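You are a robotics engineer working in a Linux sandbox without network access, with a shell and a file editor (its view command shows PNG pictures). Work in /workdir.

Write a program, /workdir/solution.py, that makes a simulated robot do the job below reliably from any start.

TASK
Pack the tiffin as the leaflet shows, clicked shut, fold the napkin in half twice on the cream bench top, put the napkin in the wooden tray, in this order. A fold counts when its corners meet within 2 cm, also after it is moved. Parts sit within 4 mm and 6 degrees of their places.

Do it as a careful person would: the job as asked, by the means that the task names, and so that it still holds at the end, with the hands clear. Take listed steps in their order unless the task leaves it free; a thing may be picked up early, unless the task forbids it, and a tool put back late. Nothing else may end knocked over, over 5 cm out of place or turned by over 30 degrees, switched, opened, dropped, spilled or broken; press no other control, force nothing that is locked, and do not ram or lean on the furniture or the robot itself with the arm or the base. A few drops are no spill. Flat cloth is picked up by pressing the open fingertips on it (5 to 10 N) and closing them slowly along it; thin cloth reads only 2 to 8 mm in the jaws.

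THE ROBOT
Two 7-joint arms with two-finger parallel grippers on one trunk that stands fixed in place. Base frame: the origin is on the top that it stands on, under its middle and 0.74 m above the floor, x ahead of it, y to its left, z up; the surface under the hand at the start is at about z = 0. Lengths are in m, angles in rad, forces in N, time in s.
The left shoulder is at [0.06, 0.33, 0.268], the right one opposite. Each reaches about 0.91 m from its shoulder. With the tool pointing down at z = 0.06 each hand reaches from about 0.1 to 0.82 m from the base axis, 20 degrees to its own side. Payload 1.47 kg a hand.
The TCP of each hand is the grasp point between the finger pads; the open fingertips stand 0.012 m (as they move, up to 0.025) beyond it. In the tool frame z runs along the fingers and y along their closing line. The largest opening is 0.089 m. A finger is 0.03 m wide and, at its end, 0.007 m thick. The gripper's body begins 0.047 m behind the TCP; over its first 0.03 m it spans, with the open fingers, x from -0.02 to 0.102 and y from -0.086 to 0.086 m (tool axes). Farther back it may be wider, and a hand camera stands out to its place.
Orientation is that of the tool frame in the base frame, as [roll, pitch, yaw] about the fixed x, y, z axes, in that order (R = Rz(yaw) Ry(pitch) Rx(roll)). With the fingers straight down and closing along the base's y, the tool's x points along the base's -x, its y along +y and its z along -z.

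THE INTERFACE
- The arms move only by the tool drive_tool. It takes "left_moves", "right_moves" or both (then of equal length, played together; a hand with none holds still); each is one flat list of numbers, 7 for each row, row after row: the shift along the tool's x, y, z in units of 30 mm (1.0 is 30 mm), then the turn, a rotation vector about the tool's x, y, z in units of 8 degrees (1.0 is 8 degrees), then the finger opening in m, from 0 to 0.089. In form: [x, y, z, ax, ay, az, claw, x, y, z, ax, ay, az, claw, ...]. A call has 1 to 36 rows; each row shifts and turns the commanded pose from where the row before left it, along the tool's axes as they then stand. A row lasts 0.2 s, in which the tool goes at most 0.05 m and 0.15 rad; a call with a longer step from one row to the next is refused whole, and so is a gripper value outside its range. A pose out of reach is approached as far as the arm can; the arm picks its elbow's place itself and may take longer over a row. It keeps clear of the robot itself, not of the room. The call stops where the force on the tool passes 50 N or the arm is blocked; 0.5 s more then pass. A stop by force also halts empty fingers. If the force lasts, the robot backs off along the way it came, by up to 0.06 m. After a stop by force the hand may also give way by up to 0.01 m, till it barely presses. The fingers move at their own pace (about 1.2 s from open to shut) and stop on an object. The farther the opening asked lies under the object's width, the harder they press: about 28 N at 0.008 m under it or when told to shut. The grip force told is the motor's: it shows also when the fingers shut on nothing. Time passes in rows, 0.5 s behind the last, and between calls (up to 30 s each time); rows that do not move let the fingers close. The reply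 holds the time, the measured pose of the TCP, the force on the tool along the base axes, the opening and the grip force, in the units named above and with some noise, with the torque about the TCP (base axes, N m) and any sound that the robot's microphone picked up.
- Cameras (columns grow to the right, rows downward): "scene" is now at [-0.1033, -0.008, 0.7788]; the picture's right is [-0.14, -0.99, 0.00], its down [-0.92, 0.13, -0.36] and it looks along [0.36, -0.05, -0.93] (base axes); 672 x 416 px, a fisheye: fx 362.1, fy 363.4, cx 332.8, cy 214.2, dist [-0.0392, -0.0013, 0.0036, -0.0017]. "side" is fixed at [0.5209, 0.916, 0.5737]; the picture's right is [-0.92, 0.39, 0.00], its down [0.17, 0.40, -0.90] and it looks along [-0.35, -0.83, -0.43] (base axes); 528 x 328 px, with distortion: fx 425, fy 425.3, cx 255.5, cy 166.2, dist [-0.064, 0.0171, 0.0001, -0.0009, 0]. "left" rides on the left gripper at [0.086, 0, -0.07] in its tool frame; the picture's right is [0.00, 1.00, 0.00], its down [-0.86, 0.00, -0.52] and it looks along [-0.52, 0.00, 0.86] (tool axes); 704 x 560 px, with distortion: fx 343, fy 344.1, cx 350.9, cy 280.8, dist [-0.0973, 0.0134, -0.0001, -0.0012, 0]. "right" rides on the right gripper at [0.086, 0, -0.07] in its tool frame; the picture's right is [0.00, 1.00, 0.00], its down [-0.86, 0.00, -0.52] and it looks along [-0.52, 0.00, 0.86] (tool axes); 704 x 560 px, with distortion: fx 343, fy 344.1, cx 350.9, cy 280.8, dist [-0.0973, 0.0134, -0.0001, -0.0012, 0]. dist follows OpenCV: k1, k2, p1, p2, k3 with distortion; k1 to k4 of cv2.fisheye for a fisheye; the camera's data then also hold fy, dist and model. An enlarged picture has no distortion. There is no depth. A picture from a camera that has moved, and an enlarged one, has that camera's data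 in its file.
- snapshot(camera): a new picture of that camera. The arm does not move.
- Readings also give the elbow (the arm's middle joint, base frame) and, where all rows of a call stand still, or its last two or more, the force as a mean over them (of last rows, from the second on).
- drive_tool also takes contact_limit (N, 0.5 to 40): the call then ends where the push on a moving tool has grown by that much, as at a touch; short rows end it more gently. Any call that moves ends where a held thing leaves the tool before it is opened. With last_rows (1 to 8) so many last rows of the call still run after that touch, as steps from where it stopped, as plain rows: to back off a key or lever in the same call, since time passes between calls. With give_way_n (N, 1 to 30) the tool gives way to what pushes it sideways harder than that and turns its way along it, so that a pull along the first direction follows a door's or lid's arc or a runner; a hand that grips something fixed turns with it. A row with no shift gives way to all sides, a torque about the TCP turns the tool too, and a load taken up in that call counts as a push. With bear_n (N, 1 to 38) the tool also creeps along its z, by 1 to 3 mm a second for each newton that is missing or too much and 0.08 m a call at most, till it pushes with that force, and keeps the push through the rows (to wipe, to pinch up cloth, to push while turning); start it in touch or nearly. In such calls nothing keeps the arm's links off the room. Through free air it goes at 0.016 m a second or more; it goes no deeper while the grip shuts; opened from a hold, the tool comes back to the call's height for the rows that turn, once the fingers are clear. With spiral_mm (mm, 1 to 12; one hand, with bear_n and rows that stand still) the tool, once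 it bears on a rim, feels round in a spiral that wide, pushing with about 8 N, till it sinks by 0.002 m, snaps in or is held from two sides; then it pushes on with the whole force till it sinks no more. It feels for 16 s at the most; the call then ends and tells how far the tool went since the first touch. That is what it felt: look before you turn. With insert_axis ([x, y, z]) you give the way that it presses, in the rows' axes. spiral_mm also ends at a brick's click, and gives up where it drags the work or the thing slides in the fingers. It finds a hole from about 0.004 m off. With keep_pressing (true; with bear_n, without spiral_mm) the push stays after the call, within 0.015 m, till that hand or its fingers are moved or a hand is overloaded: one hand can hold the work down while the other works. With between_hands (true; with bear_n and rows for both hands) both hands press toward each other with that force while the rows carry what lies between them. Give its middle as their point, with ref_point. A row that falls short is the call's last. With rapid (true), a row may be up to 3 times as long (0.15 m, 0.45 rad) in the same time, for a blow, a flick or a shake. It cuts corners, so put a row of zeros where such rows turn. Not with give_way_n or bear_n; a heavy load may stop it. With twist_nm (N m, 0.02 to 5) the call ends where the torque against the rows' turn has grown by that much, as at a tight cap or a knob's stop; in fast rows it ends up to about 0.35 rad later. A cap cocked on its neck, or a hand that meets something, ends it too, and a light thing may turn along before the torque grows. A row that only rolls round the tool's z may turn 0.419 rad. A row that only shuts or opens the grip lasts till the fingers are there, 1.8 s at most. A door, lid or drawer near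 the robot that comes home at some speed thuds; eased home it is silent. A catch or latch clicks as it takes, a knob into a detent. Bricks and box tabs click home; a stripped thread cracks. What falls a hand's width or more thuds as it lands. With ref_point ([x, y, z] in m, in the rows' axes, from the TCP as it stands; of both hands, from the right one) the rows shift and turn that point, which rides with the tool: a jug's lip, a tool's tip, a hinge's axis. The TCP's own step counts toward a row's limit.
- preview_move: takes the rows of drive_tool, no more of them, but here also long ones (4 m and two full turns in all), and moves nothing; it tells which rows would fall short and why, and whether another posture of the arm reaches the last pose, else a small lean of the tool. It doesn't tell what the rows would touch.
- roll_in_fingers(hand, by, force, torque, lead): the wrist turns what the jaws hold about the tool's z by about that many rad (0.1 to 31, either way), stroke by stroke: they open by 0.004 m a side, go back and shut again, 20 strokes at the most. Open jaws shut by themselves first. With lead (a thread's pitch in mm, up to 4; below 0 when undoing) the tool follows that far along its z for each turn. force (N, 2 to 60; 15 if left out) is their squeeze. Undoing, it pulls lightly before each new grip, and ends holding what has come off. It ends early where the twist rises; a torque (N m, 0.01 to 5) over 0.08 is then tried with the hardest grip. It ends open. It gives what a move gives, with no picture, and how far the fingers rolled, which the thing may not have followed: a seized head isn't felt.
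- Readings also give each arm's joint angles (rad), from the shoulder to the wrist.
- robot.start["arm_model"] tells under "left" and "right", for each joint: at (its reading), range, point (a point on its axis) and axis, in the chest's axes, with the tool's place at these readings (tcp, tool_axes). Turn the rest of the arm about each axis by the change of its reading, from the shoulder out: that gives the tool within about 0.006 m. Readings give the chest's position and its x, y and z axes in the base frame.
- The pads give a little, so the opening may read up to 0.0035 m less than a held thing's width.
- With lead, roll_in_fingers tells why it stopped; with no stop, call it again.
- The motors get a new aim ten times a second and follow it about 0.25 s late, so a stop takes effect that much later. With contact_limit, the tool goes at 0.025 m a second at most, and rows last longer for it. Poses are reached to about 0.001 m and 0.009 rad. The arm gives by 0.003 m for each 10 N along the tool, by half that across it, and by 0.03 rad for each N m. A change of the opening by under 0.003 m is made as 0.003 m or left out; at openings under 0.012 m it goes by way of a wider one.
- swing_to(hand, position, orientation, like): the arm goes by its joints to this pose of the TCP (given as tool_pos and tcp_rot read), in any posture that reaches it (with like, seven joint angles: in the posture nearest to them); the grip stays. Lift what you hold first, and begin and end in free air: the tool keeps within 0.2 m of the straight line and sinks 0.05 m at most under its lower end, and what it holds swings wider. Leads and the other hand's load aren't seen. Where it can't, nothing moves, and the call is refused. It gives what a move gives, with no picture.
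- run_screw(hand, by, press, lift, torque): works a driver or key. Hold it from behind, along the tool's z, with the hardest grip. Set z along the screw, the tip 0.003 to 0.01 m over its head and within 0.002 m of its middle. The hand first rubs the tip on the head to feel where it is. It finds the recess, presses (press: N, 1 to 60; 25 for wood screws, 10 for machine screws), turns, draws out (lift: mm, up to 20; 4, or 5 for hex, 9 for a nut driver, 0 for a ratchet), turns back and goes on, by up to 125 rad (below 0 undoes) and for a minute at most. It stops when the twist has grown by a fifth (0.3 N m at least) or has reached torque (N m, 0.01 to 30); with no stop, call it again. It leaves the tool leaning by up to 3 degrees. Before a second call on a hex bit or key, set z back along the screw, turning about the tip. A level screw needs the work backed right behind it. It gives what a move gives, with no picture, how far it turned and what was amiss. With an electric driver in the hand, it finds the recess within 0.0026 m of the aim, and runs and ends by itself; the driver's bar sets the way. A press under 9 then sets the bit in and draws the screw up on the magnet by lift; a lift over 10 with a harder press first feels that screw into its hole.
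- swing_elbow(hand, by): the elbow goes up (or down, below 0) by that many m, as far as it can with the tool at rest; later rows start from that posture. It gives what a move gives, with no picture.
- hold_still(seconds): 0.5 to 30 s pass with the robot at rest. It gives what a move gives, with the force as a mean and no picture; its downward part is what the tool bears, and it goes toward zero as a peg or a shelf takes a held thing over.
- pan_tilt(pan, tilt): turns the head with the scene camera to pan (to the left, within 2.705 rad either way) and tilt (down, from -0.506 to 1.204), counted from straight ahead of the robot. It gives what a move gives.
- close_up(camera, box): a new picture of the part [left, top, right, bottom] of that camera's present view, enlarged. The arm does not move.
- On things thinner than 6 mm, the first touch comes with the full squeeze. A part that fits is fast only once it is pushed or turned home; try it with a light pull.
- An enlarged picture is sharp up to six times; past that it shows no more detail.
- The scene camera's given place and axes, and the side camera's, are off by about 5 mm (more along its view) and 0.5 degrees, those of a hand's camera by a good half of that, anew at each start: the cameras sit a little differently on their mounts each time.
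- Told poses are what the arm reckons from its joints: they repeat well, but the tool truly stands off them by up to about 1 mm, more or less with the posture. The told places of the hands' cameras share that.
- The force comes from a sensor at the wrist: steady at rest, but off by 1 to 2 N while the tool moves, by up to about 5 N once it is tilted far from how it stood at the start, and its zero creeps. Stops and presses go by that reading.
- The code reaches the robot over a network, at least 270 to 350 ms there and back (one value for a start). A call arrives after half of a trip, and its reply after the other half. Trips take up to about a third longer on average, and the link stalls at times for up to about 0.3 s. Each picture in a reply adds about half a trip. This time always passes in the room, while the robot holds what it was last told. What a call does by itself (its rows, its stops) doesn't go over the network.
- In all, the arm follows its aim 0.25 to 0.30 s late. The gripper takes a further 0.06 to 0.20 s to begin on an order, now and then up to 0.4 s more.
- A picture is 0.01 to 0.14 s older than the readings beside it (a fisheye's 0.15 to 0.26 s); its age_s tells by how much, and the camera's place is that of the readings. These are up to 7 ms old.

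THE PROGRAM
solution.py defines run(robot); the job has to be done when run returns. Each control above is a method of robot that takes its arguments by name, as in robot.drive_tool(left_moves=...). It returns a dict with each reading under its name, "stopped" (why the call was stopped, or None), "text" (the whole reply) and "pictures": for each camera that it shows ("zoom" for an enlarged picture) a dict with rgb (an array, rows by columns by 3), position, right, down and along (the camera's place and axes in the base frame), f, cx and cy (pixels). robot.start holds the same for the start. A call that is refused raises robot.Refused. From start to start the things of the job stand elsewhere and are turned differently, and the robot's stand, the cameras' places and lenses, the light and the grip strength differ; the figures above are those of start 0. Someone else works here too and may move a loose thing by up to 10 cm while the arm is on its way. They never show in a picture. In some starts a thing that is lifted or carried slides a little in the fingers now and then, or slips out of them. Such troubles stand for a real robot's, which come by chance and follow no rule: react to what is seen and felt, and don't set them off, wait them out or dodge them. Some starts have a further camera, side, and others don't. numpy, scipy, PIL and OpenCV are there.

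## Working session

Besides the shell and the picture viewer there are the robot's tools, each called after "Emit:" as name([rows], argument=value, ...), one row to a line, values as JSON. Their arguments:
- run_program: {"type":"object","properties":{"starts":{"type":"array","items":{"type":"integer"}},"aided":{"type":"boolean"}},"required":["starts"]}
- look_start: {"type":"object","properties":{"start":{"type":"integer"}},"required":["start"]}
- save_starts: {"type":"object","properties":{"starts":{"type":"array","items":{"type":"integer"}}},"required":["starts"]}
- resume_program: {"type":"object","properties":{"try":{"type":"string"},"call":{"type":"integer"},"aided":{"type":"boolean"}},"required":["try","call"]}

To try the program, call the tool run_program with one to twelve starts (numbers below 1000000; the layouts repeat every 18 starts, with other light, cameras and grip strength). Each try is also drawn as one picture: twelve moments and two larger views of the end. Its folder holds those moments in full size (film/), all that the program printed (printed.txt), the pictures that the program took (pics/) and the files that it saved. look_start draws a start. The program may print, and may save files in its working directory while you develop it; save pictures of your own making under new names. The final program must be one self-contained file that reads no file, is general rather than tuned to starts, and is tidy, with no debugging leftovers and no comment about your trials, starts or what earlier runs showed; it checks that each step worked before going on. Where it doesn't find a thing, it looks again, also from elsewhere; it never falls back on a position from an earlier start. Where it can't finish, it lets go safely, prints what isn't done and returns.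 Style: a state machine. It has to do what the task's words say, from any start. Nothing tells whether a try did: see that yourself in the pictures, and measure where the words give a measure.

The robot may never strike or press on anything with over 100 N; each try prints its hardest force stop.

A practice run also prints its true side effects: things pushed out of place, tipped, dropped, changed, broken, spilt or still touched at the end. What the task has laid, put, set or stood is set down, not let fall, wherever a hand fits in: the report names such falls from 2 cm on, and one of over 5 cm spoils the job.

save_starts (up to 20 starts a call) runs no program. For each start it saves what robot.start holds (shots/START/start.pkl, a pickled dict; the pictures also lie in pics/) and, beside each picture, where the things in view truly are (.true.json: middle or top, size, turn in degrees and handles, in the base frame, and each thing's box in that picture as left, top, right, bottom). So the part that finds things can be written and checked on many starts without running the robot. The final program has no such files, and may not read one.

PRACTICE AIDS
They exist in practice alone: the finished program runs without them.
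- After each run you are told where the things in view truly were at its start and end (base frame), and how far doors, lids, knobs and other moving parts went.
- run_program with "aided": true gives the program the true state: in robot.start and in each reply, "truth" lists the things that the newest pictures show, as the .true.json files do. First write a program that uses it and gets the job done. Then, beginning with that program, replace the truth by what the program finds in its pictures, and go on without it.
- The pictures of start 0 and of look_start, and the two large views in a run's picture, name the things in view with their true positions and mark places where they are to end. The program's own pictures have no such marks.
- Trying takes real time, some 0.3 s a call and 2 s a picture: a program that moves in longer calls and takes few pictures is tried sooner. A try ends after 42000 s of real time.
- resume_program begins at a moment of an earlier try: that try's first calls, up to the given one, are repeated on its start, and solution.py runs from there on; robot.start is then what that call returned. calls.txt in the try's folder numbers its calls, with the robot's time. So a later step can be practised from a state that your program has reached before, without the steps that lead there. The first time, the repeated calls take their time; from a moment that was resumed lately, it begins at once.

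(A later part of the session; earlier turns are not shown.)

```bash
cd /workdir; cat src/55_pack.py
```

```text
# ------------------------------------------------------ packing the tiffin

SPOON_LEAN = 9 * DEG
RELEASE = 0.005    # how much the fingers open to let go; there is little room for them inside a tin


def withdrawn(frame):
    """Straight up from this tool pose, or back along the fingers where they lie flatter."""
    return np.where(frame[..., 2:3, 2:3] < -0.9, raised(frame, 0.05), backed(frame, 0.05))


def likeness(earlier, frames):
    """How much each pose is like the earlier ones: 1 for each that is the same."""
    return sum(np.exp(-apart(one, frames) / 0.03 - norm(spin_of(inverse(one) @ frames))) for one in earlier)


def downward(arm):
    """Straight down, in the tool's axes."""
    return (-arm.aim[2, :3]).tolist()


@dataclass
class Errand:
    """A part to be brought to one of some poses: straight to a place beside that pose, or else carried level."""
    part: object
    hold: Hold
    goals: np.ndarray
    beside: np.ndarray = None
    height: float = None    # at which it is carried, if not over everything
    step: float = 0.025     # how far it is carried in each row

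    @property
    def level(self):
        return self.beside is None


class Packer:
    """Picks the parts up and seats them."""

    def __init__(self, mover, eyes, scout):
        self.mover, self.eyes, self.scout, self.room = mover, eyes, scout, mover.room
        self.held = self.origin = self.vacated = None
        self.tried, self.clicked = {}, set()
        self.picks, self.blocked = [], []

    def overhead(self, frames, height=None):
        """The poses raised to this height, or else till they clear everything on the bench."""
        height = height or max(some[2] for tubes in self.room.tubes.values() for some in tubes) + 0.025
        return raised(frames, height - frames[..., 2, 3])

    def lifted(self, errand, place):
        return self.overhead(place, errand.height) if errand.level else raised(place, 0.05)

    def approach(self, errand, goals):
        """The part's last poses on the way to the goals."""
        if errand.level:
            return [self.overhead(goals, errand.height), goals]
        above = raised(goals, errand.beside[2])
        return [above @ shift(errand.beside[:2]), above, goals]

    def plan(self, errand, **wishes):
        """The arm, the grasp and the posture to begin in, rather not as before; None if there is no way."""
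        hold, place, ignore = errand.hold, self.scout.places[errand.part.name], [errand.part.name]
        picks, puts = place @ hold.grasps, errand.goals[:, None] @ hold.grasps
        opened = moved_balls(place @ shift(hold.entry) @ hold.grasps, hand_balls(hold.width + hold.slack))
        released = moved_balls(puts, hand_balls(hold.width + RELEASE))
        gaps = [self.room.gap(hands, ignore) * self.room.off_ground(hands) for hands in (opened, released)]
        merits = hold.merits + sum(np.where(gap > 0, np.minimum(gap, 0.012), -np.inf) for gap in gaps)
        merits = merits - 0.05 * (abs(picks[:, 2, 1]) + abs(puts[..., 2, 1]))
        merits = merits - 0.002 * abs(wrap(yaw_of(puts) - yaw_of(picks))) - 0.0005 * abs(yaw_of(picks))
        merits -= 0.02 * likeness(self.picks, picks) + np.where(likeness(self.blocked, picks) > 0.65, np.inf, 0)
        if errand.part.base:
            merits -= 0.03 * (self.room.gaps((apply(puts, CAMERA) + place_of(puts)) / 2) < 0.006)
        ranked = np.argsort(-merits, axis=None)[:np.isfinite(merits).sum()]
        for first in range(0, min(len(ranked), 1500), 300):
            goal, grasp = np.divmod(ranked[first:first + 300], len(picks))
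            carried = [self.lifted(errand, place), *self.approach(errand, errand.goals[goal])]
            way = [backed(picks[grasp], 0.08), picks[grasp], *(frames @ hold.grasps[grasp] for frames in carried),
                   withdrawn(puts[goal, grasp])]
            choice = self.mover.choose(way, hold.width + RELEASE, merits[goal, grasp], ignore, **wishes)
            if choice:
                return choice[0], hold.grasps[grasp[choice[1]]], choice[2]
        return None

    def first_possible(self, errands):
        """The first of these errands for which there is a plan, with that plan; else the last, with None."""
        for errand in errands:
            plan = self.plan(errand)
            if plan:
                break
        return errand, plan

    def take(self, errand, plan=None):
        """Picks the part up in a way that suits the errand. Gives the arm."""
        plan = plan or self.plan(errand)
        if not plan:
            errand.hold.slack = 0.007
            plan = self.plan(errand)
        if not plan:
            raise Cramped(f'the hands find no way to move the {errand.part.name}')
        arm, grasp, _ = plan
        self.mover.rest(self.mover.other(arm))
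        self.reach_for(errand, *plan)
        self.mover.go(arm, backed(self.scout.confirm(arm, errand.part) @ grasp, 0.04), step=0.02)
        self.seize(errand, arm, grasp, self.scout.confirm(arm, errand.part))
        self.mover.lift(arm, 0.01 if errand.level else 0.05, step=0.006)
        return arm

    def reach_for(self, errand, arm, grasp, posture):
        """Brings the open hand before the part."""
        pick = self.scout.places[errand.part.name] @ grasp
        self.picks.append(pick)
        self.note('plan', arm.name, round(yaw_of(pick) / DEG), np.round(posture, 1))
        self.mover.travel(arm, backed(pick, 0.08), posture)
        self.mover.grip(arm, errand.hold.width + errand.hold.slack)

    def seize(self, errand, arm, grasp, place):
        """Brings the fingers round the part and closes them."""
        mover, part, width = self.mover, errand.part, errand.hold.width
        entry = place @ shift(errand.hold.entry) @ grasp
        mover.go(arm, backed(entry, 0.04))
        mover.feel(arm, backed(entry, -errand.hold.beyond), 5, 0.002 if errand.hold.beyond else 0.004)
        if apart(arm.pose, entry) > 0.005:
            self.note('met', mm(place_of(inverse(entry) @ arm.pose)), np.round(arm.force, 1), mm(place_of(grasp))); self.eyes.look(arm.name)
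            self.blocked.append(place @ grasp)
            raise Setback(f'the fingers met something on the way to the {part.name}')
        if any(errand.hold.entry):
            mover.go(arm, shift(place_of(place @ grasp - entry)) @ arm.aim, step=0.002)
        mover.grip(arm, max(width - 0.009, 0))
        self.note('grip', arm.width, np.round(1000 * (place_of(arm.pose) - place_of(place @ grasp)), 1), np.round(arm.force, 1))
        if not max(width - 0.004, 0.001) < arm.width < width + 0.003:
            raise Setback(f'the fingers did not get the {part.name}')
        self.grasp(arm, part, place)
        self.origin = part, place
        self.scout.forget(part)

    def grasp(self, arm, part, frame):
        self.held = inverse(arm.pose) @ frame
        arm.load = moved_balls(self.held, part.balls)

    def measure_held(self, arm, part):
        """Sees how the part sits in the fingers now."""
        frame = arm.pose @ self.held
        view = self.scout.picture_of(arm, part, frame)
        guesses = [Sighting(part.shape, raised(frame, -slid), part.loose, held=True)
                   for slid in ((0, 0.003, 0.006) if part.nests else (0,))]
        sighting, merit = best_fit([view], guesses, 0.004, lambda guess: -5 * apart(guess.pose, frame), 0.001)
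        self.note('held', np.round(1000 * (place_of(sighting.pose) - place_of(frame)), 1), np.round(spin_of(sighting.pose @ inverse(frame)) / DEG, 1), round(float(merit), 2))
        if merit > 0.3 + 60 * norm(place_of(sighting.pose - frame)[:2]):
            self.grasp(arm, part, sighting.pose)

    def skim(self, arm, goal, least, step):
        """Carries the part to the tool's goal, by the way on which the things on the bench let it stay lowest."""
        balls = np.vstack([hand_balls(arm.width), arm.load])
        first, last = np.array([arm.aim, goal]) @ self.held
        least = least or BOARD_TOP + 0.009 + last[2, 3] - (moved_balls(goal, balls) @ [0, 0, 1, -1]).min()
        first, last = self.overhead(np.array([upright(place_of(first), yaw_of(first @ inverse(last))) @ turn_of(last),
                                              last]), least)
        aside, share = (some[:, None] for some in choices(np.linspace(-0.12, 0.12, 7), (0.1, 0.3, 0.55)))
        vias = shift(aside * unit(np.cross(Z, place_of(last - first)))) @ blend(first, last, share)
        ways = np.array(in_pieces([[first, vias, last]], 0.02, 0.2)[0]) @ inverse(self.held)
        needed = np.zeros(ways.shape[:2])
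        for rise in np.arange(0, 0.2, 0.01):
            blocked = needed > rise - 0.005
            needed[blocked] += 0.01 * (self.room.gap(moved_balls(raised(ways[blocked], rise), balls)) < 0.009)
        needed[-1] = goal[2, 3] - ways[-1, :, 2, 3]
        gone = np.cumsum(apart(ways, np.vstack([ways[:1], ways[:-1]])), axis=0)
        heights = (needed - 4 * np.maximum(abs(gone[:, None] - gone) - 0.015, 0)).max(1)
        ways = raised(ways, heights)
        gaps, _ = self.mover.trace(arm, ways[::3], arm.width, posture=arm.joints)
        costs = (np.diff(gone, axis=0) * (0.02 + np.minimum(heights[1:], 0.05))).sum(0)
        best = np.where(gaps > 0, costs, 1 + abs(aside[:, 0])).argmin()
        self.note('skim', mm(least), mm(aside[best]), share[best], mm(gaps[best]), str(mm(heights[:, best] / 10)).replace(' ', ''))
        self.mover.go(arm, *ways[:, best], step=step)

    def carry(self, arm, errand, low=False):
        """Brings the held part over the best goal that the arm can follow down. Gives its number."""
        mover, width = self.mover, arm.width + RELEASE
        way = [frames @ inverse(self.held) for frames in self.approach(errand, errand.goals)]
        start = self.lifted(errand, arm.aim @ self.held) @ inverse(self.held) if errand.level else arm.aim
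        laden = errand.level or mover.plan(arm, [start, way[0]], width, posture=arm.joints)[0] > 0
        with arm.unladen():
            gaps = mover.plan(arm, [start] + way, width, posture=arm.joints)[0] * laden
        merits = np.minimum(gaps, 0.012) - 0.002 * abs(wrap(yaw_of(way[0]) - yaw_of(arm.aim)))
        best = best_of(gaps, merits, f'the arm cannot bring the {errand.part.name} there')
        self.note('carry', errand.level, mm(gaps.max()))
        if errand.level:
            self.skim(arm, raised(way[-1][best], 0.025) if low else way[0][best], errand.height, errand.step)
        else:
            mover.go(arm, way[0][best], step=errand.step)
        return best

    def let_go(self, arm):
        self.mover.grip(arm, min(max(arm.width + RELEASE, 0.012), OPEN))
        arm.load = arm.load[:0]
        self.mover.go(arm, withdrawn(arm.aim), step=0.012)

    def put_back(self, arm):
        """Sets the held part down where it was taken, or else on what lies below it."""
        part, place = self.origin
        way = self.overhead(arm.aim @ self.held), self.overhead(place), raised(place, 0.05)
        try:
            self.mover.rest(self.mover.other(arm))
            self.mover.go(arm, *(frame @ inverse(self.held) for frame in way), step=0.018)
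            self.scout.record(part, place)
        finally:
            self.mover.feel(arm, raised(arm.aim, -(arm.aim @ self.held)[2, 3] - 0.005), 4, 0.005)

    def set_down(self, errand, plan=None):
        """Moves the part to one of the errand's goals on the board. Gives that pose."""
        arm = self.take(errand, plan)
        goal = errand.goals[self.carry(arm, errand, low=True)]
        self.measure_held(arm, errand.part)
        self.mover.go(arm, raised(goal, 0.015) @ inverse(self.held), step=0.015)
        self.mover.feel(arm, raised(goal, -0.004) @ inverse(self.held), 3)
        self.note('down', mm(place_of(arm.pose @ self.held) - place_of(goal)))
        self.let_go(arm)
        return goal

    def on_board(self, yaws):
        x, y, yaw = choices((0.05, 0.1, 0), (-0.05, 0.03), yaws)
        return self.room.board @ upright(vector(x, y, BOARD_TOP), yaw)

    def stand_handle(self):
        """Lays the handle on the board; from there, sets it down so steeply that it tips onto its bar."""
        errands = [Errand(HANDLE, HANDLE.by_end(), self.on_board(yaws) @ LYING)
                   for yaws in (np.array([90, 60, 120]) * DEG, ROUND)]
        if self.room.on_ground(place_of(self.scout.places['handle']))[2]:
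            steep = self.on_board(ROUND[::2]) @ shift(0.004 * Z) @ turn(X, 25 * DEG)
            errands.insert(0, Errand(HANDLE, HANDLE.by_legs(), steep, 0.045 * Z))
        self.scout.search([HANDLE], place_of(self.set_down(*self.first_possible(errands))))

    def turn_up(self, part):
        """Gives an overturned part a quarter turn, and sets it down where the board has most room."""
        place, half = self.scout.places[part.name], BOARD_HALF - part.radius
        spots = apply(self.room.board, level_grid(-half, half, BOARD_TOP, 0.015).reshape(-1, 3))
        merits = np.minimum(self.room.free_top(spots, [part.name, 'board']), 0.08) - 0.1 * abs(spots[:, 0] - 0.38)
        goals = np.vstack(upright(spots[np.argsort(-merits)[:7:3], None], ROUND[::2]))
        inverted, tilts = place[2, 2] < -0.7, np.array([0, 28, -28]) * DEG
        if inverted:
            postures = shift(part.radius * Z) @ turn(Y, np.pi / 2) @ upright(-part.middle, ROUND[::2])
        else:
            postures = raised(turn(Y, tilts), part.radius * abs(np.sin(tilts)))
        errand = Errand(part, part.aslant(inverted), np.vstack(goals[:, None] @ postures), 0.05 * Z)
        self.scout.hunt(part, place_of(self.set_down(errand)))

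    def pinch_spoon(self):
        """The right hand picks the lying spoon up; where it does not reach, the left brings the spoon nearer."""
        spoon, right = LOOSE_SPOON, self.mover.right
        for _ in range(4):
            place = self.scout.places['spoon']
            errand = Errand(spoon, spoon.by_edges(place, [0.01], (0, 15, 30)), place[None], 0.1 * Z)
            plan = self.plan(errand, favour=-1)
            if plan and plan[0] is right:
                return self.take(errand, plan)
            lying = spoon.lying[int(place[2, 0] < 0)]
            away = heading(self.vacated - right.shoulder) - heading(lying[:3, 2])
            hold = spoon.by_edges(place, (0.012, 0.03, 0.055), (0, 15, 30, 45, -15, -30))
            errands = [Errand(spoon, hold, upright(self.vacated, away + yaws) @ shift(-0.04 * lying[:2, 2]) @ lying)
                       for yaws in (ROUND[8:17], ROUND)]
            self.scout.record(spoon, self.set_down(*self.first_possible(errands)))
        raise Setback('the right hand does not reach the spoon')

    def sight_spoon(self, holder, turns):
        """Sees with both hands' cameras how the spoon is held. Tells whether its dome faces the way it was thought."""
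        frame = holder.pose @ self.held
        views = [self.scout.picture_of(arm, LOOSE_SPOON, frame) for arm in self.mover.arms]
        off, tilt, yaw = choices((-0.003, 0, 0.003), (-0.08, 0, 0.08), turns)
< truncated lines 271-282 >
...s(ROUND[3:10], np.array([30, 45, 60]) * DEG, ROUND)
        takes = shift((0.3, 0.05, 0.18)) @ pointing(yaw, pitch) @ turn(Z, roll)
        gives = takes @ inverse(self.held @ grasp)
        with giver.unladen():
            gaps, both = self.mover.plan_both([[backed(takes, 0.08), takes], [gives, withdrawn(gives)]], 0.02)
        best = best_of(gaps, gaps, 'the hands find no way to pass the spoon')
        self.note('pass', mm(gaps[best]), np.round(np.array([yaw[best], pitch[best], roll[best]]) / DEG))
        self.scout.forget(SPOON)
        self.mover.rest(self.mover.left)
        self.mover.travel(giver, gives[best], both[best, 1])
        self.scout.record(SPOON, giver.pose @ self.held)
        self.reach_for(errand, self.mover.left, grasp, both[best, 0])

    def hand_over(self):
        """Passes the lying spoon from hand to hand, so that the one that is to put it in has it by its flats."""
        taker, errand = self.mover.left, self.errand(SPOON)
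        way = [goal @ errand.hold.grasps for goal in self.approach(errand, errand.goals)]
        gaps, postures = self.mover.plan(taker, way, RELEASE, ['spoon'], NOBODY)
        best = best_of(gaps, gaps + errand.hold.merits, 'the arm cannot bring the spoon there')
        grasp, giver = errand.hold.grasps[best], self.pinch_spoon()
        self.mover.lift(giver, 0.06, step=0.01)
        for turns in (0, np.pi), (0,):
            self.offer_spoon(giver, errand, grasp)
            if self.sight_spoon(giver, turns):
                break
        self.seize(errand, taker, grasp, giver.pose @ self.held)
        self.origin = SPOON, shift(self.vacated) @ turn_of(errand.goals[0])
        self.let_go(giver)
        self.sight_spoon(taker, (0,))
        self.mover.rest(giver)
        self.mover.travel(taker, way[0][best], postures[best])
        return taker

    def fetch(self, part):
        """Picks the part up for packing, however it lies. Gives the arm."""
        for _ in range(5):
            if self.scout.places[part.name][2, 2] > 0.75:
                return self.take(self.errand(part))
            if part is SPOON:
                return self.hand_over()
            self.stand_handle() if part is HANDLE else self.turn_up(part)
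        raise Setback(f'the {part.name} does not come to stand')

    def seek(self, part, near):
        """Looks for a part that has fallen or has been moved: first lying anyhow, then as it stood at the start."""
        with suppress(Setback):
            if isinstance(part, Part) or part.name == self.origin[0].name == 'spoon':
                return self.scout.hunt(LOOSE_SPOON if part is SPOON else part, near)
        return self.scout.find_spoon() if part is SPOON else self.scout.search([part], near)

    def seats(self, part):
        middle = part.seat.copy()
        if part.base in self.scout.seated:
            middle[:2] = self.scout.seated[part.base][:2, 3]
        return upright(middle, part.symmetry)

    def errand(self, part):
        hold = replace(part.hold(), slack=0.008) if part.name in self.tried else part.hold()
        return Errand(part, hold, self.scout.carrier @ self.seats(part), part.beside)

    def line_up(self, arm, part):
        """Brings the held part over its seat, as both are seen now. Gives the seat."""
        mover, scout = self.mover, self.scout
        for _ in range(3):
            errand = self.errand(part)
            seat = self.tried[part.name] = self.seats(part)[self.carry(arm, errand)]
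            if errand.level:
                mover.go(arm, arm.aim @ shift(-0.04 * X))
            if scout.check_carrier(arm):
                scout.sight_slot(arm) if part is SPOON else self.measure_held(arm, part)
                way = self.approach(errand, scout.carrier @ seat)[:-1]
                mover.go(arm, *[frame @ inverse(self.held) for frame in way], step=0.015)
                return seat
            mover.lift(arm, 0.1)
            scout.seek_carrier([self.eyes.look(arm.name)], *(place_of(scout.carrier) + side for side in (-0.2, 0.2)))
        raise Setback('the carrier is not to be seen')

    def sight_base(self, arm, part, goal):
        """The part's goal, set right by a close look at what it goes on."""
        base = NAMED[part.base]
        guess = raised(goal, base.seat[2] - part.seat[2])
        self.mover.go(arm, raised(goal, 0.035 if part.is_lid else 0.06) @ inverse(self.held), step=0.015)
        frame = self.scout.match(base, [self.scout.picture_of(arm, base, guess)], [guess], 0.006)
        self.measure_held(arm, part)
        self.note('confirm', base, frame, self.scout.last, None if frame is None else np.round(1000 * (place_of(frame) - place_of(goal)), 1))
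        return goal if frame is None else shift((place_of(frame) - place_of(goal))[:2]) @ goal

    def lower(self, arm, part, goal, searching):
        """Lowers the tool to the goal, and may feel round for the fit on a rim. Tells whether it got there."""
        mover, over = self.mover, 0.014
        off = lambda: np.round(1000 * (place_of(arm.pose) - place_of(goal)), 1)
        if not mover.feel(arm, raised(goal, over), 6, 0.005):
            self.note('hover', off())
            mover.line_up(arm, goal)
            mover.feel(arm, raised(arm.aim, -over - 0.004), 4)
        self.note('touch', off(), np.round(arm.force, 1), mover.heard)
        if arm.pose[2, 3] > goal[2, 3] + over + 0.005:
            raise Setback(f'the {part.name} met something on its way down')
        for search in ({}, {'spiral_mm': 3}, {'spiral_mm': 6}) if searching else ({},):
            if arm.pose[2, 3] > goal[2, 3] + 0.0025:
                mover.rows({arm: [(arm.aim, arm.opening)] * 5}, bear_n=5, insert_axis=downward(arm), **search)
                self.note('borne', search, off(), np.round(arm.force, 1), mover.heard)
        if arm.pose[2, 3] > goal[2, 3] + (0.004 if searching else 0.0025):
            return False
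        if part.is_lid and norm(place_of(arm.pose - goal)[:2]) > 0.0015:
            mover.go(arm, raised(goal, 0.002), step=0.001)
            self.note('centred', off())
        return True

    def thread(self, arm, seat):
        """Slides one corner of the leaning spoon into the slot, and the rest after it."""
        mover, lean = self.mover, np.sign((seat @ inverse(self.held))[:3, 2] @ seat[:3, 1]) * SPOON_LEAN

        def tool(across, along, height, share=1.0):
            offset = vector(across, along * np.sign(lean), height)
            return seat @ shift(offset) @ turn(X, share * lean) @ inverse(self.held)

        mouth = SLOT_TOP - SPOON.seat[2]
        off = lambda: (np.round(1000 * place_of(inverse(seat) @ arm.pose @ self.held), 1), np.round(arm.force, 1))
        for reach, span in ((0.002, 0.0025), (0.0035, 0.0025), (0.002, 0.006), (0.005, 0.004)):
            mover.go(arm, tool(-reach, span, mouth + 0.013), step=0.01)
            mover.line_up(arm, arm.aim)
            push = max(1.0, float(arm.force[2]) + 3)
            mover.feel(arm, shift(-0.017 * Z) @ arm.aim, 2.5, 0.0015)
            self.note('touch', *off(), round(np.arccos(-arm.pose[2, 2]) / DEG), push)
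            start, first = arm.aim, tool(-reach, span, 0)
            sweep = [(-reach, span)] * 7 + [(across, span) for across in np.linspace(-reach, reach + 0.0015, 11)]
            sweep += [(reach + 0.0005, along) for along in np.linspace(span, 0.0005 - span, 8)]
            mover.rows({arm: [(shift(place_of(tool(*point, 0) - first)) @ start, arm.opening) for point in sweep]},
                       bear_n=push, insert_axis=downward(arm))
            self.note('swept', *off())
            tip = place_of(inverse(seat) @ arm.aim @ self.held)
            mover.go(arm, tool(tip[0], 0, tip[2], 0), step=0.002)
            self.note('upright', *off())
            bottom = shift(-(tip[2] + 0.002) * Z) @ arm.aim
            mover.feel(arm, bottom, 6, 0.003)
            self.note('in', *off())
            if 0.007 < apart(arm.pose, bottom) < mouth - 0.005:
                mover.feel(arm, bottom, 15, 0.002)
                self.note('in', *off())
            if (inverse(seat) @ arm.pose @ self.held)[2, 3] < 0.016:
                return True
            mover.lift(arm, 0.02, step=0.005)
        raise Setback('the spoon does not go into its slot')

    def touch_top(self, arm, lid, frame):
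        """Sets the lowest edge of the fingertips on the middle of the lid."""
        self.mover.grip(arm, 0.014)
        edge = shift(np.clip(arm.aim[2, 0] / 10, -0.006, 0.006) * X)
        top = by_tips(shift(apply(frame, lid.height * Z)) @ turn_of(arm.aim) @ edge, 0.014)
        self.mover.go(arm, raised(top, 0.008), step=0.015)
        self.mover.line_up(arm, top)
        self.mover.feel(arm, raised(arm.aim, -0.013), 3)
        self.note('top', np.round(1000 * (place_of(arm.pose) - place_of(top)), 1))

    def clear_off(self, arm):
        """Raises the empty hand, whose fingertips may have borne on something."""
        with suppress(Slipped):
            self.mover.lift(arm, 0.01, step=0.005)
        self.mover.lift(arm, max(self.overhead(arm.aim)[2, 3] - arm.aim[2, 3], 0.005))

    def centre_pickle(self, arm, lid):
        """Slides the pickle pot, which stands loose, to the middle by the fingertips on its lid."""
        for _ in range(3):
            frame, step = self.scout.pickle_astray(arm)
            self.note('astray', np.round(1000 * step, 1))
            if norm(step) < 0.0016:
                return
            self.touch_top(arm, lid, frame)
            slide = [(shift(share * step) @ arm.aim, arm.opening) for share in (0, 0, 0, 0, 0.25, 0.5, 0.75, 1, 1, 1)]
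            self.mover.rows({arm: slide}, bear_n=4, insert_axis=downward(arm))
            self.clear_off(arm)

    def pack(self, part, failures):
        """Takes the part to its seat, and sees that it sits there."""
        mover, scout, clicked = self.mover, self.scout, part.name in self.clicked
        near = min((place_of(arm.pose) for arm in mover.arms), key=lambda point: point[2]) * [1, 1, 0]
        if part.name in self.tried and (part.name not in scout.places or clicked):
            scout.forget(part)
            scout.find_carrier_again(mover.left)
            if scout.check_seat(mover.left, part, self.tried[part.name], clicked or not part.clicks, clicked):
                return
            if clicked:
                raise Setback(f'the {part.name} clicked, but is not seen in its place')
        if part.name not in scout.places:
            self.seek(part, near)
        arm = self.fetch(part)
        seat = self.line_up(arm, part)
        goal = self.sight_base(arm, part, scout.carrier @ seat) if part.base else scout.carrier @ seat
        if part is SPOON:
            home = self.thread(arm, goal)
        else:
            searching = failures > 1 if part.nests else part.name != 'pickle pot'
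            home = self.lower(arm, part, goal @ inverse(self.held), searching)
        if part is HANDLE:
            home = mover.push(arm)
        goal = arm.pose @ self.held
        self.let_go(arm)
        if home and part.is_lid:
            self.touch_top(arm, part, goal)
            home = mover.push(arm)
        if home and part.clicks:
            self.clicked.add(part.name)
        self.clear_off(arm)
        if home and part.name == 'pickle lid':
            self.centre_pickle(arm, part)
        if not scout.check_seat(arm, part, seat, home):
            raise Setback(f'the {part.name} does not sit in its place')

    def move_carrier(self, cloth, *others):
        """Slides the carrier by a post till it is clear of the cloth, the left shoulder and the other points."""
        mover, start = self.mover, self.scout.carrier
        x, y, yaw = choices(np.arange(0.22, 0.4, 0.01), np.arange(-0.1, 0.1, 0.01), np.arange(-90, 91, 15) * DEG)
        sites = upright(vector(x, start[1, 3] + y), yaw_of(start) + yaw)
        points, passed = apply(sites, FOOTPRINT), apply(blend(start, sites, 0.5), FOOTPRINT)
        room = np.min([self.room.free_top(points, ['carrier']), self.room.free_top(passed, ['carrier']) + 0.006,
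                       cloth.query(points[..., :2])[0] - 0.006], axis=(0, 2))
        merits = 5 * np.minimum(room, 0.016) + 20 * np.minimum(room, 0.008) - apart(sites, start) - 0.04 * abs(yaw)
        for point, enough in (mover.left.shoulder, 0.21), *product(others, [0.11]):
            merits += 2 * np.minimum(norm((points - point)[..., :2]).min(1), enough)
        site, post, side = choices(np.argsort(-merits)[:20], (0, 1), np.array([90, -90, 60, -60, 120, -120]) * DEG)
        grasps = by_tips(shift(POSTS[post] + (POST_SHOULDER - 0.016) * Z) @ pointing(side), 2 * POST_RADIUS)
        way = [raised(start @ grasps, 0.07), start @ grasps, sites[site] @ grasps, raised(sites[site] @ grasps, 0.07)]
        choice = mover.choose(way, 0.04, merits[site] + 0.02 * abs(np.sin(side)), ['carrier'])
        if not choice:
            raise Setback('the hands find no way to move the carrier')
        arm, best, posture = choice
        above, pick, put, _ = (frames[best] for frames in way)
        self.note('draw', arm.name, mm(place_of(sites[site[best]] - start)), round(yaw[site[best]] / DEG), mm(room[site[best]]))
        mover.rest(mover.other(arm))
        mover.travel(arm, above, posture)
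        mover.grip(arm, 0.04)
        if not self.scout.check_carrier(arm) or mover.feel(arm, pick, 5, 0.005):
            raise Setback('the carrier is no longer where it was')
        mover.grip(arm, 0)
        self.note('grip', arm.width)
        if arm.width > POST_RADIUS:
            mover.go(arm, raised(pick, 0.002), raised(put, 0.002), put, step=0.008)
            self.scout.record_carrier(sites[site[best]])
        mover.grip(arm, 0.03)
        mover.lift(arm, 0.07)

    def park(self):
        """Carries the tiffin to the board, turned so that a hand can put the spoon in."""
        scout, start, seat = self.scout, self.scout.carrier, self.scout.seated['handle']
        self.vacated = place_of(start) if self.vacated is None else self.vacated
        x, y, yaw = choices((0.07, 0.02), (0.04, -0.01), ROUND)
        sites = self.room.board @ upright(vector(x, y, BOARD_TOP), yaw)
        turns = [abs(wrap(yaw_of(sites) - yaw)) for yaw in (yaw_of(scout.places['spoon']) + np.pi, yaw_of(start))]
        for site in sites[np.argsort(turns[0] + 0.3 * turns[1] - 15 * (x + y))]:
            scout.record_carrier(site)
            suits = self.plan(self.errand(SPOON), clearance=0.001)
            scout.record_carrier(start)
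            scout.record(TIFFIN, start @ seat)
            errand = Errand(TIFFIN, TIFFIN.hold(), site[None] @ seat, height=POST_SHOULDER + 0.017, step=0.008)
            plan = suits and self.plan(errand)
            if plan:
                self.note('site', mm(place_of(site)), round(yaw_of(site) / DEG))
                return scout.record_carrier(self.set_down(errand, plan) @ inverse(seat))
        raise Setback('the hands find no way to move the tiffin')
```

View /workdir/runs/140_start220/film.png

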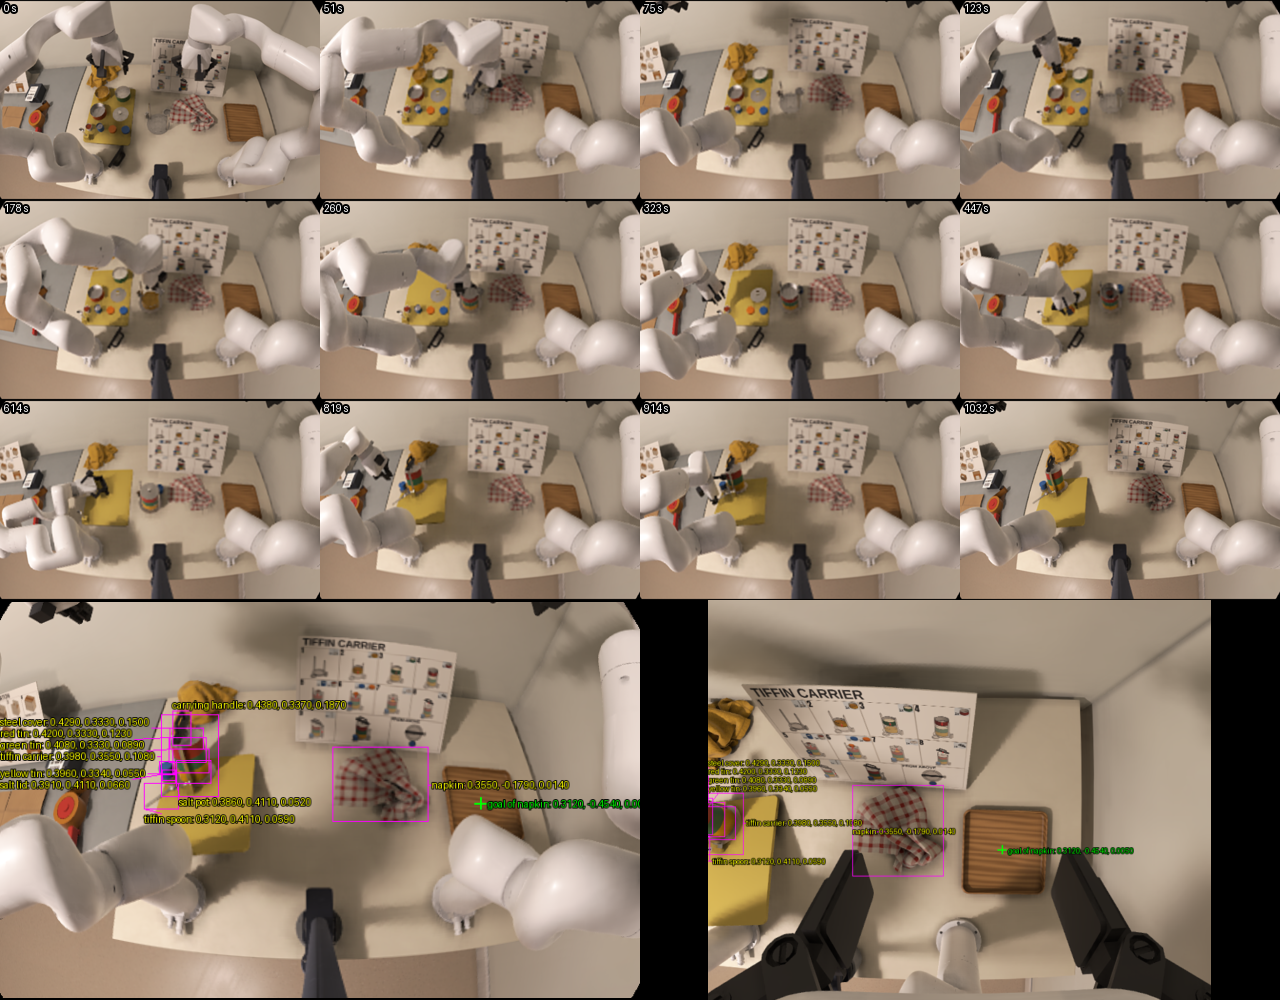

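View /workdir/runs/140_start231/film.png

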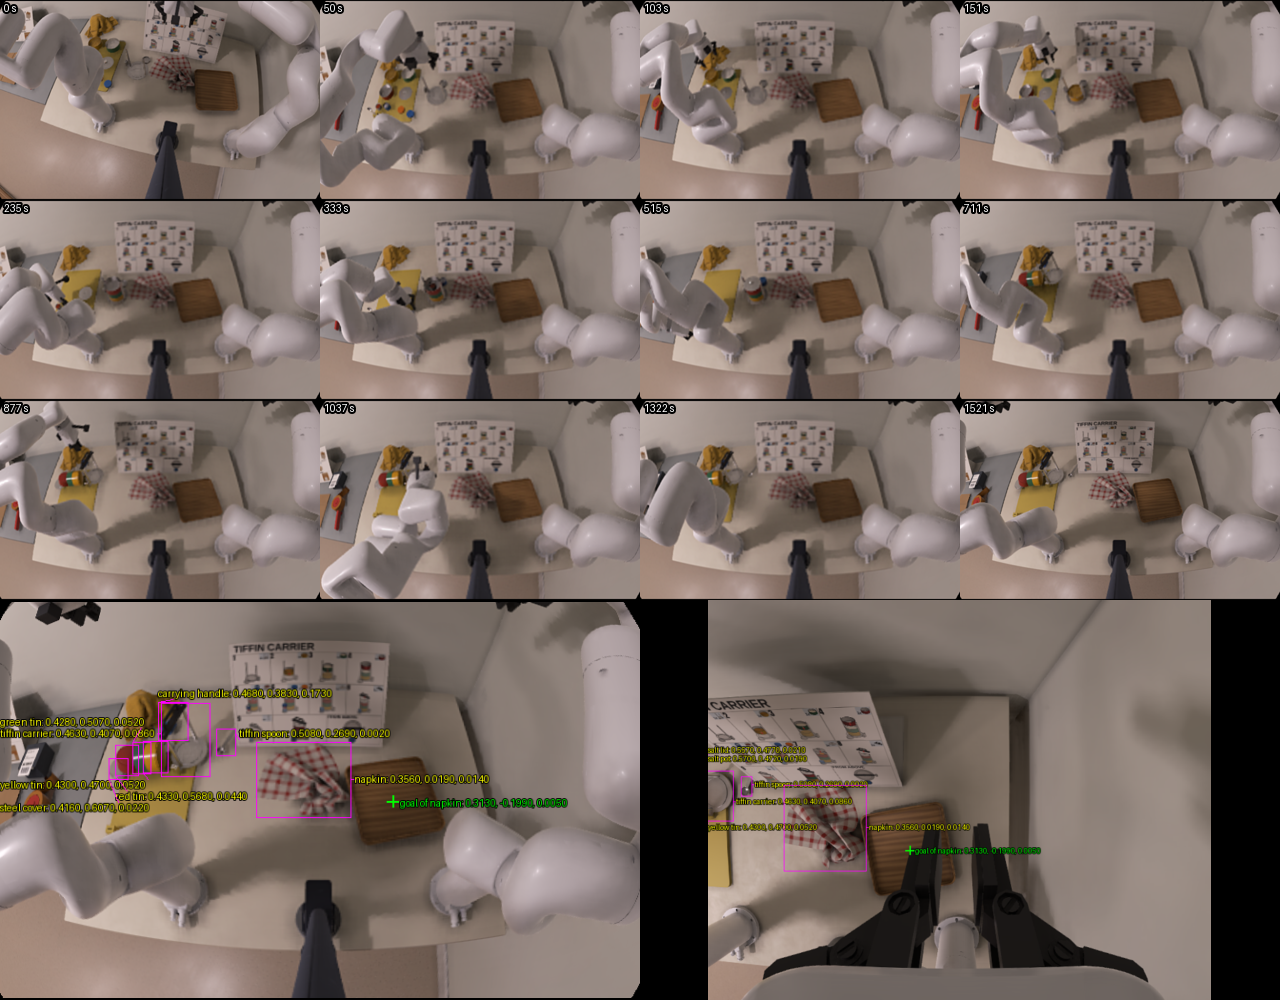

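```bash
cd /workdir; cat src/70_job.py; wc -l runs/140_start220/calls.txt runs/140_start231/calls.txt; tail -3 runs/140_start220/calls.txt | cut -c1-300; cat dev/job.sh
```

```text
# ------------------------------------------------------- the state machine

class Job:
    """Each state is a method that is told how often it has failed, checks its work and gives the next state."""

    def __init__(self, robot):
        self.mover = Mover(robot)
        self.eyes = Eyes(self.mover)
        self.scout = Scout(self.mover, self.eyes)
        self.packer = Packer(self.mover, self.eyes, self.scout)
        self.folder = Folder(self.mover, self.eyes)
        self.waiting, self.cloth, self.spreads = list(PARTS), None, 0
        self.to_do = ['packing the tiffin', 'folding the napkin', 'putting the napkin in the tray']
        self.after_setback = {self.check_first_fold: self.first_fold, self.check_second_fold: self.first_fold,
                              self.second_fold: self.check_first_fold, self.stow: self.check_second_fold,
                              self.check_tray: self.first_fold, self.make_room: self.pack}

    def survey(self, failures):
        self.scout.survey(failures)
        return self.uncover

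    def uncover(self, failures):
        """Frees the carrier if the napkin lies on it."""
        for _ in range(5):
            self.scout.find_carrier_again(self.mover.left)
            self.cloth = KDTree(self.folder.inspect().cloth()[:, :2])
            if len(self.scout.covered(self.cloth)) < 3:
                return self.calibrate
            self.packer.move_carrier(self.cloth)
        raise Setback('the napkin stays on the carrier')

    def calibrate(self, failures):
        if failures:
            self.scout.find_carrier_again(self.mover.left)
        for arm, first in zip(self.mover.arms, (-120, -150)):
            self.scout.calibrate(arm, first + 35 * failures + np.array([0, 120, 240]))
        return self.find_parts

    def find_parts(self, failures):
        if SPOON.name not in self.scout.places:
            self.scout.find_spoon()
        self.scout.search(PARTS[-2::-1], turned=0.6 * failures)
        return self.pack

    def pack(self, failures):
        self.packer.pack(self.waiting[0], failures)
        self.note('PACKED', self.waiting[0].name)
        self.waiting.pop(0)
        if self.waiting:
            return self.park if self.waiting == [SPOON] else self.pack
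        self.to_do.pop(0)
        return self.first_fold

    def make_room(self, failures):
        """Moves the carrier, since the hands have found no way to bring the next part to it."""
        part = self.waiting[0]
        if part is SPOON:
            return self.park
        try:
            self.packer.move_carrier(self.cloth, place_of(self.scout.places[part.name]))
        finally:
            self.scout.forget(part)
        self.scout.find_carrier_again(self.mover.left)
        return self.pack

    def park(self, failures):
        """Moves the tiffin to the emptied board, which frees the bench top for the napkin."""
        if failures:
            self.scout.find_carrier_again(self.mover.left)
        self.packer.park()
        return self.pack

    def first_fold(self, failures):
        gingham = self.folder.inspect()
        pair = self.folder.flat_pair(gingham)
        if pair and failures < 2 and self.folder.first_fold(pair):
            return self.check_first_fold
        self.spreads += 1
        if self.spreads > 20:
            raise Setback('the napkin does not come to lie flat')
        if failures < 2 and self.folder.lay_back(gingham):
            return self.first_fold
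        if self.spreads % 3 != 1 or not self.folder.draw_clear(gingham):
            self.folder.spread(gingham)
        return self.first_fold

    def check_first_fold(self, failures):
        self.folder.check_strip()
        return self.second_fold

    def second_fold(self, failures):
        if failures > 1:
            return self.first_fold
        self.folder.second_fold()
        return self.check_second_fold

    def check_second_fold(self, failures):
        self.folder.check_quarter(0)
        return self.stow

    def stow(self, failures):
        self.scout.find_tray(self.mover.right)
        tray = self.folder.face_tray()
        self.folder.check_quarter(0)
        self.folder.stow(tray, TIP_DEPTH + 0.003 * failures)
        return self.check_tray

    def check_tray(self, failures):
        tray = self.mover.room.tray
        for _ in range(3):
            x, y, _ = local(tray, self.folder.check_quarter(TRAY_FLOOR))
            extent = np.quantile(np.maximum(abs(x), abs(y)), 0.995)
            self.note('in tray', mm(extent))
            if extent < TRAY_HALF - TRAY_WALL - 0.008:
                self.to_do.clear()
                return None
            self.folder.centre(tray)
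        raise Setback('the napkin does not lie inside the tray')

    def recover(self, setback):
        """Sets down what the hands hold, opens them and draws them back."""
        with suppress(Setback):
            self.folder.let_down()
        for arm in self.mover.arms:
            with suppress(Setback):
                if len(arm.load) and not isinstance(setback, Slipped):
                    self.packer.put_back(arm)
            with suppress(Setback):
                if len(arm.load) or arm.pose[2, 3] < 0.2:
                    self.packer.let_go(arm)
                    self.packer.clear_off(arm)

    def run(self, state):
        failures, setbacks = {}, 0
        while state:
            self.note('STATE', state.__name__)
            try:
                following = state(failures.get(state, 0))
                state, failures = following, {**failures, state: 0}
            except Setback as setback:
                print(f'{state.__name__}: {setback}')
                self.note('SETBACK', state.__name__, setback)
                self.recover(setback)
                failures[state], setbacks = failures.get(state, 0) + 1, setbacks + 1
                if failures[state] > 9 or setbacks > 45:
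                    break
                state = self.make_room if isinstance(setback, Cramped) else self.after_setback.get(state, state)
        for arm in self.mover.arms:
            with suppress(Setback):
                self.mover.rest(arm)
        print('Not done: ' + ', '.join(self.to_do) if self.to_do else 'Done.')


def run(robot):
    job = Job(robot)
    job.run(job.survey)
  516 runs/140_start220/calls.txt
  685 runs/140_start231/calls.txt
 1201 total
514 1027.7 s drive_tool
515 1029.1 s drive_tool
516 1031.4 s swing_to
#!/bin/bash
# job.sh ['START: (run, call[, pkl, state])', ...] [extra devfile]
cd /workdir; echo "RESUME = {$1}" > /tmp/e_job.py
dev/build.sh dev/x_common.py dev/x_job.py $2 /tmp/e_job.py; python3 -c "import solution"
```

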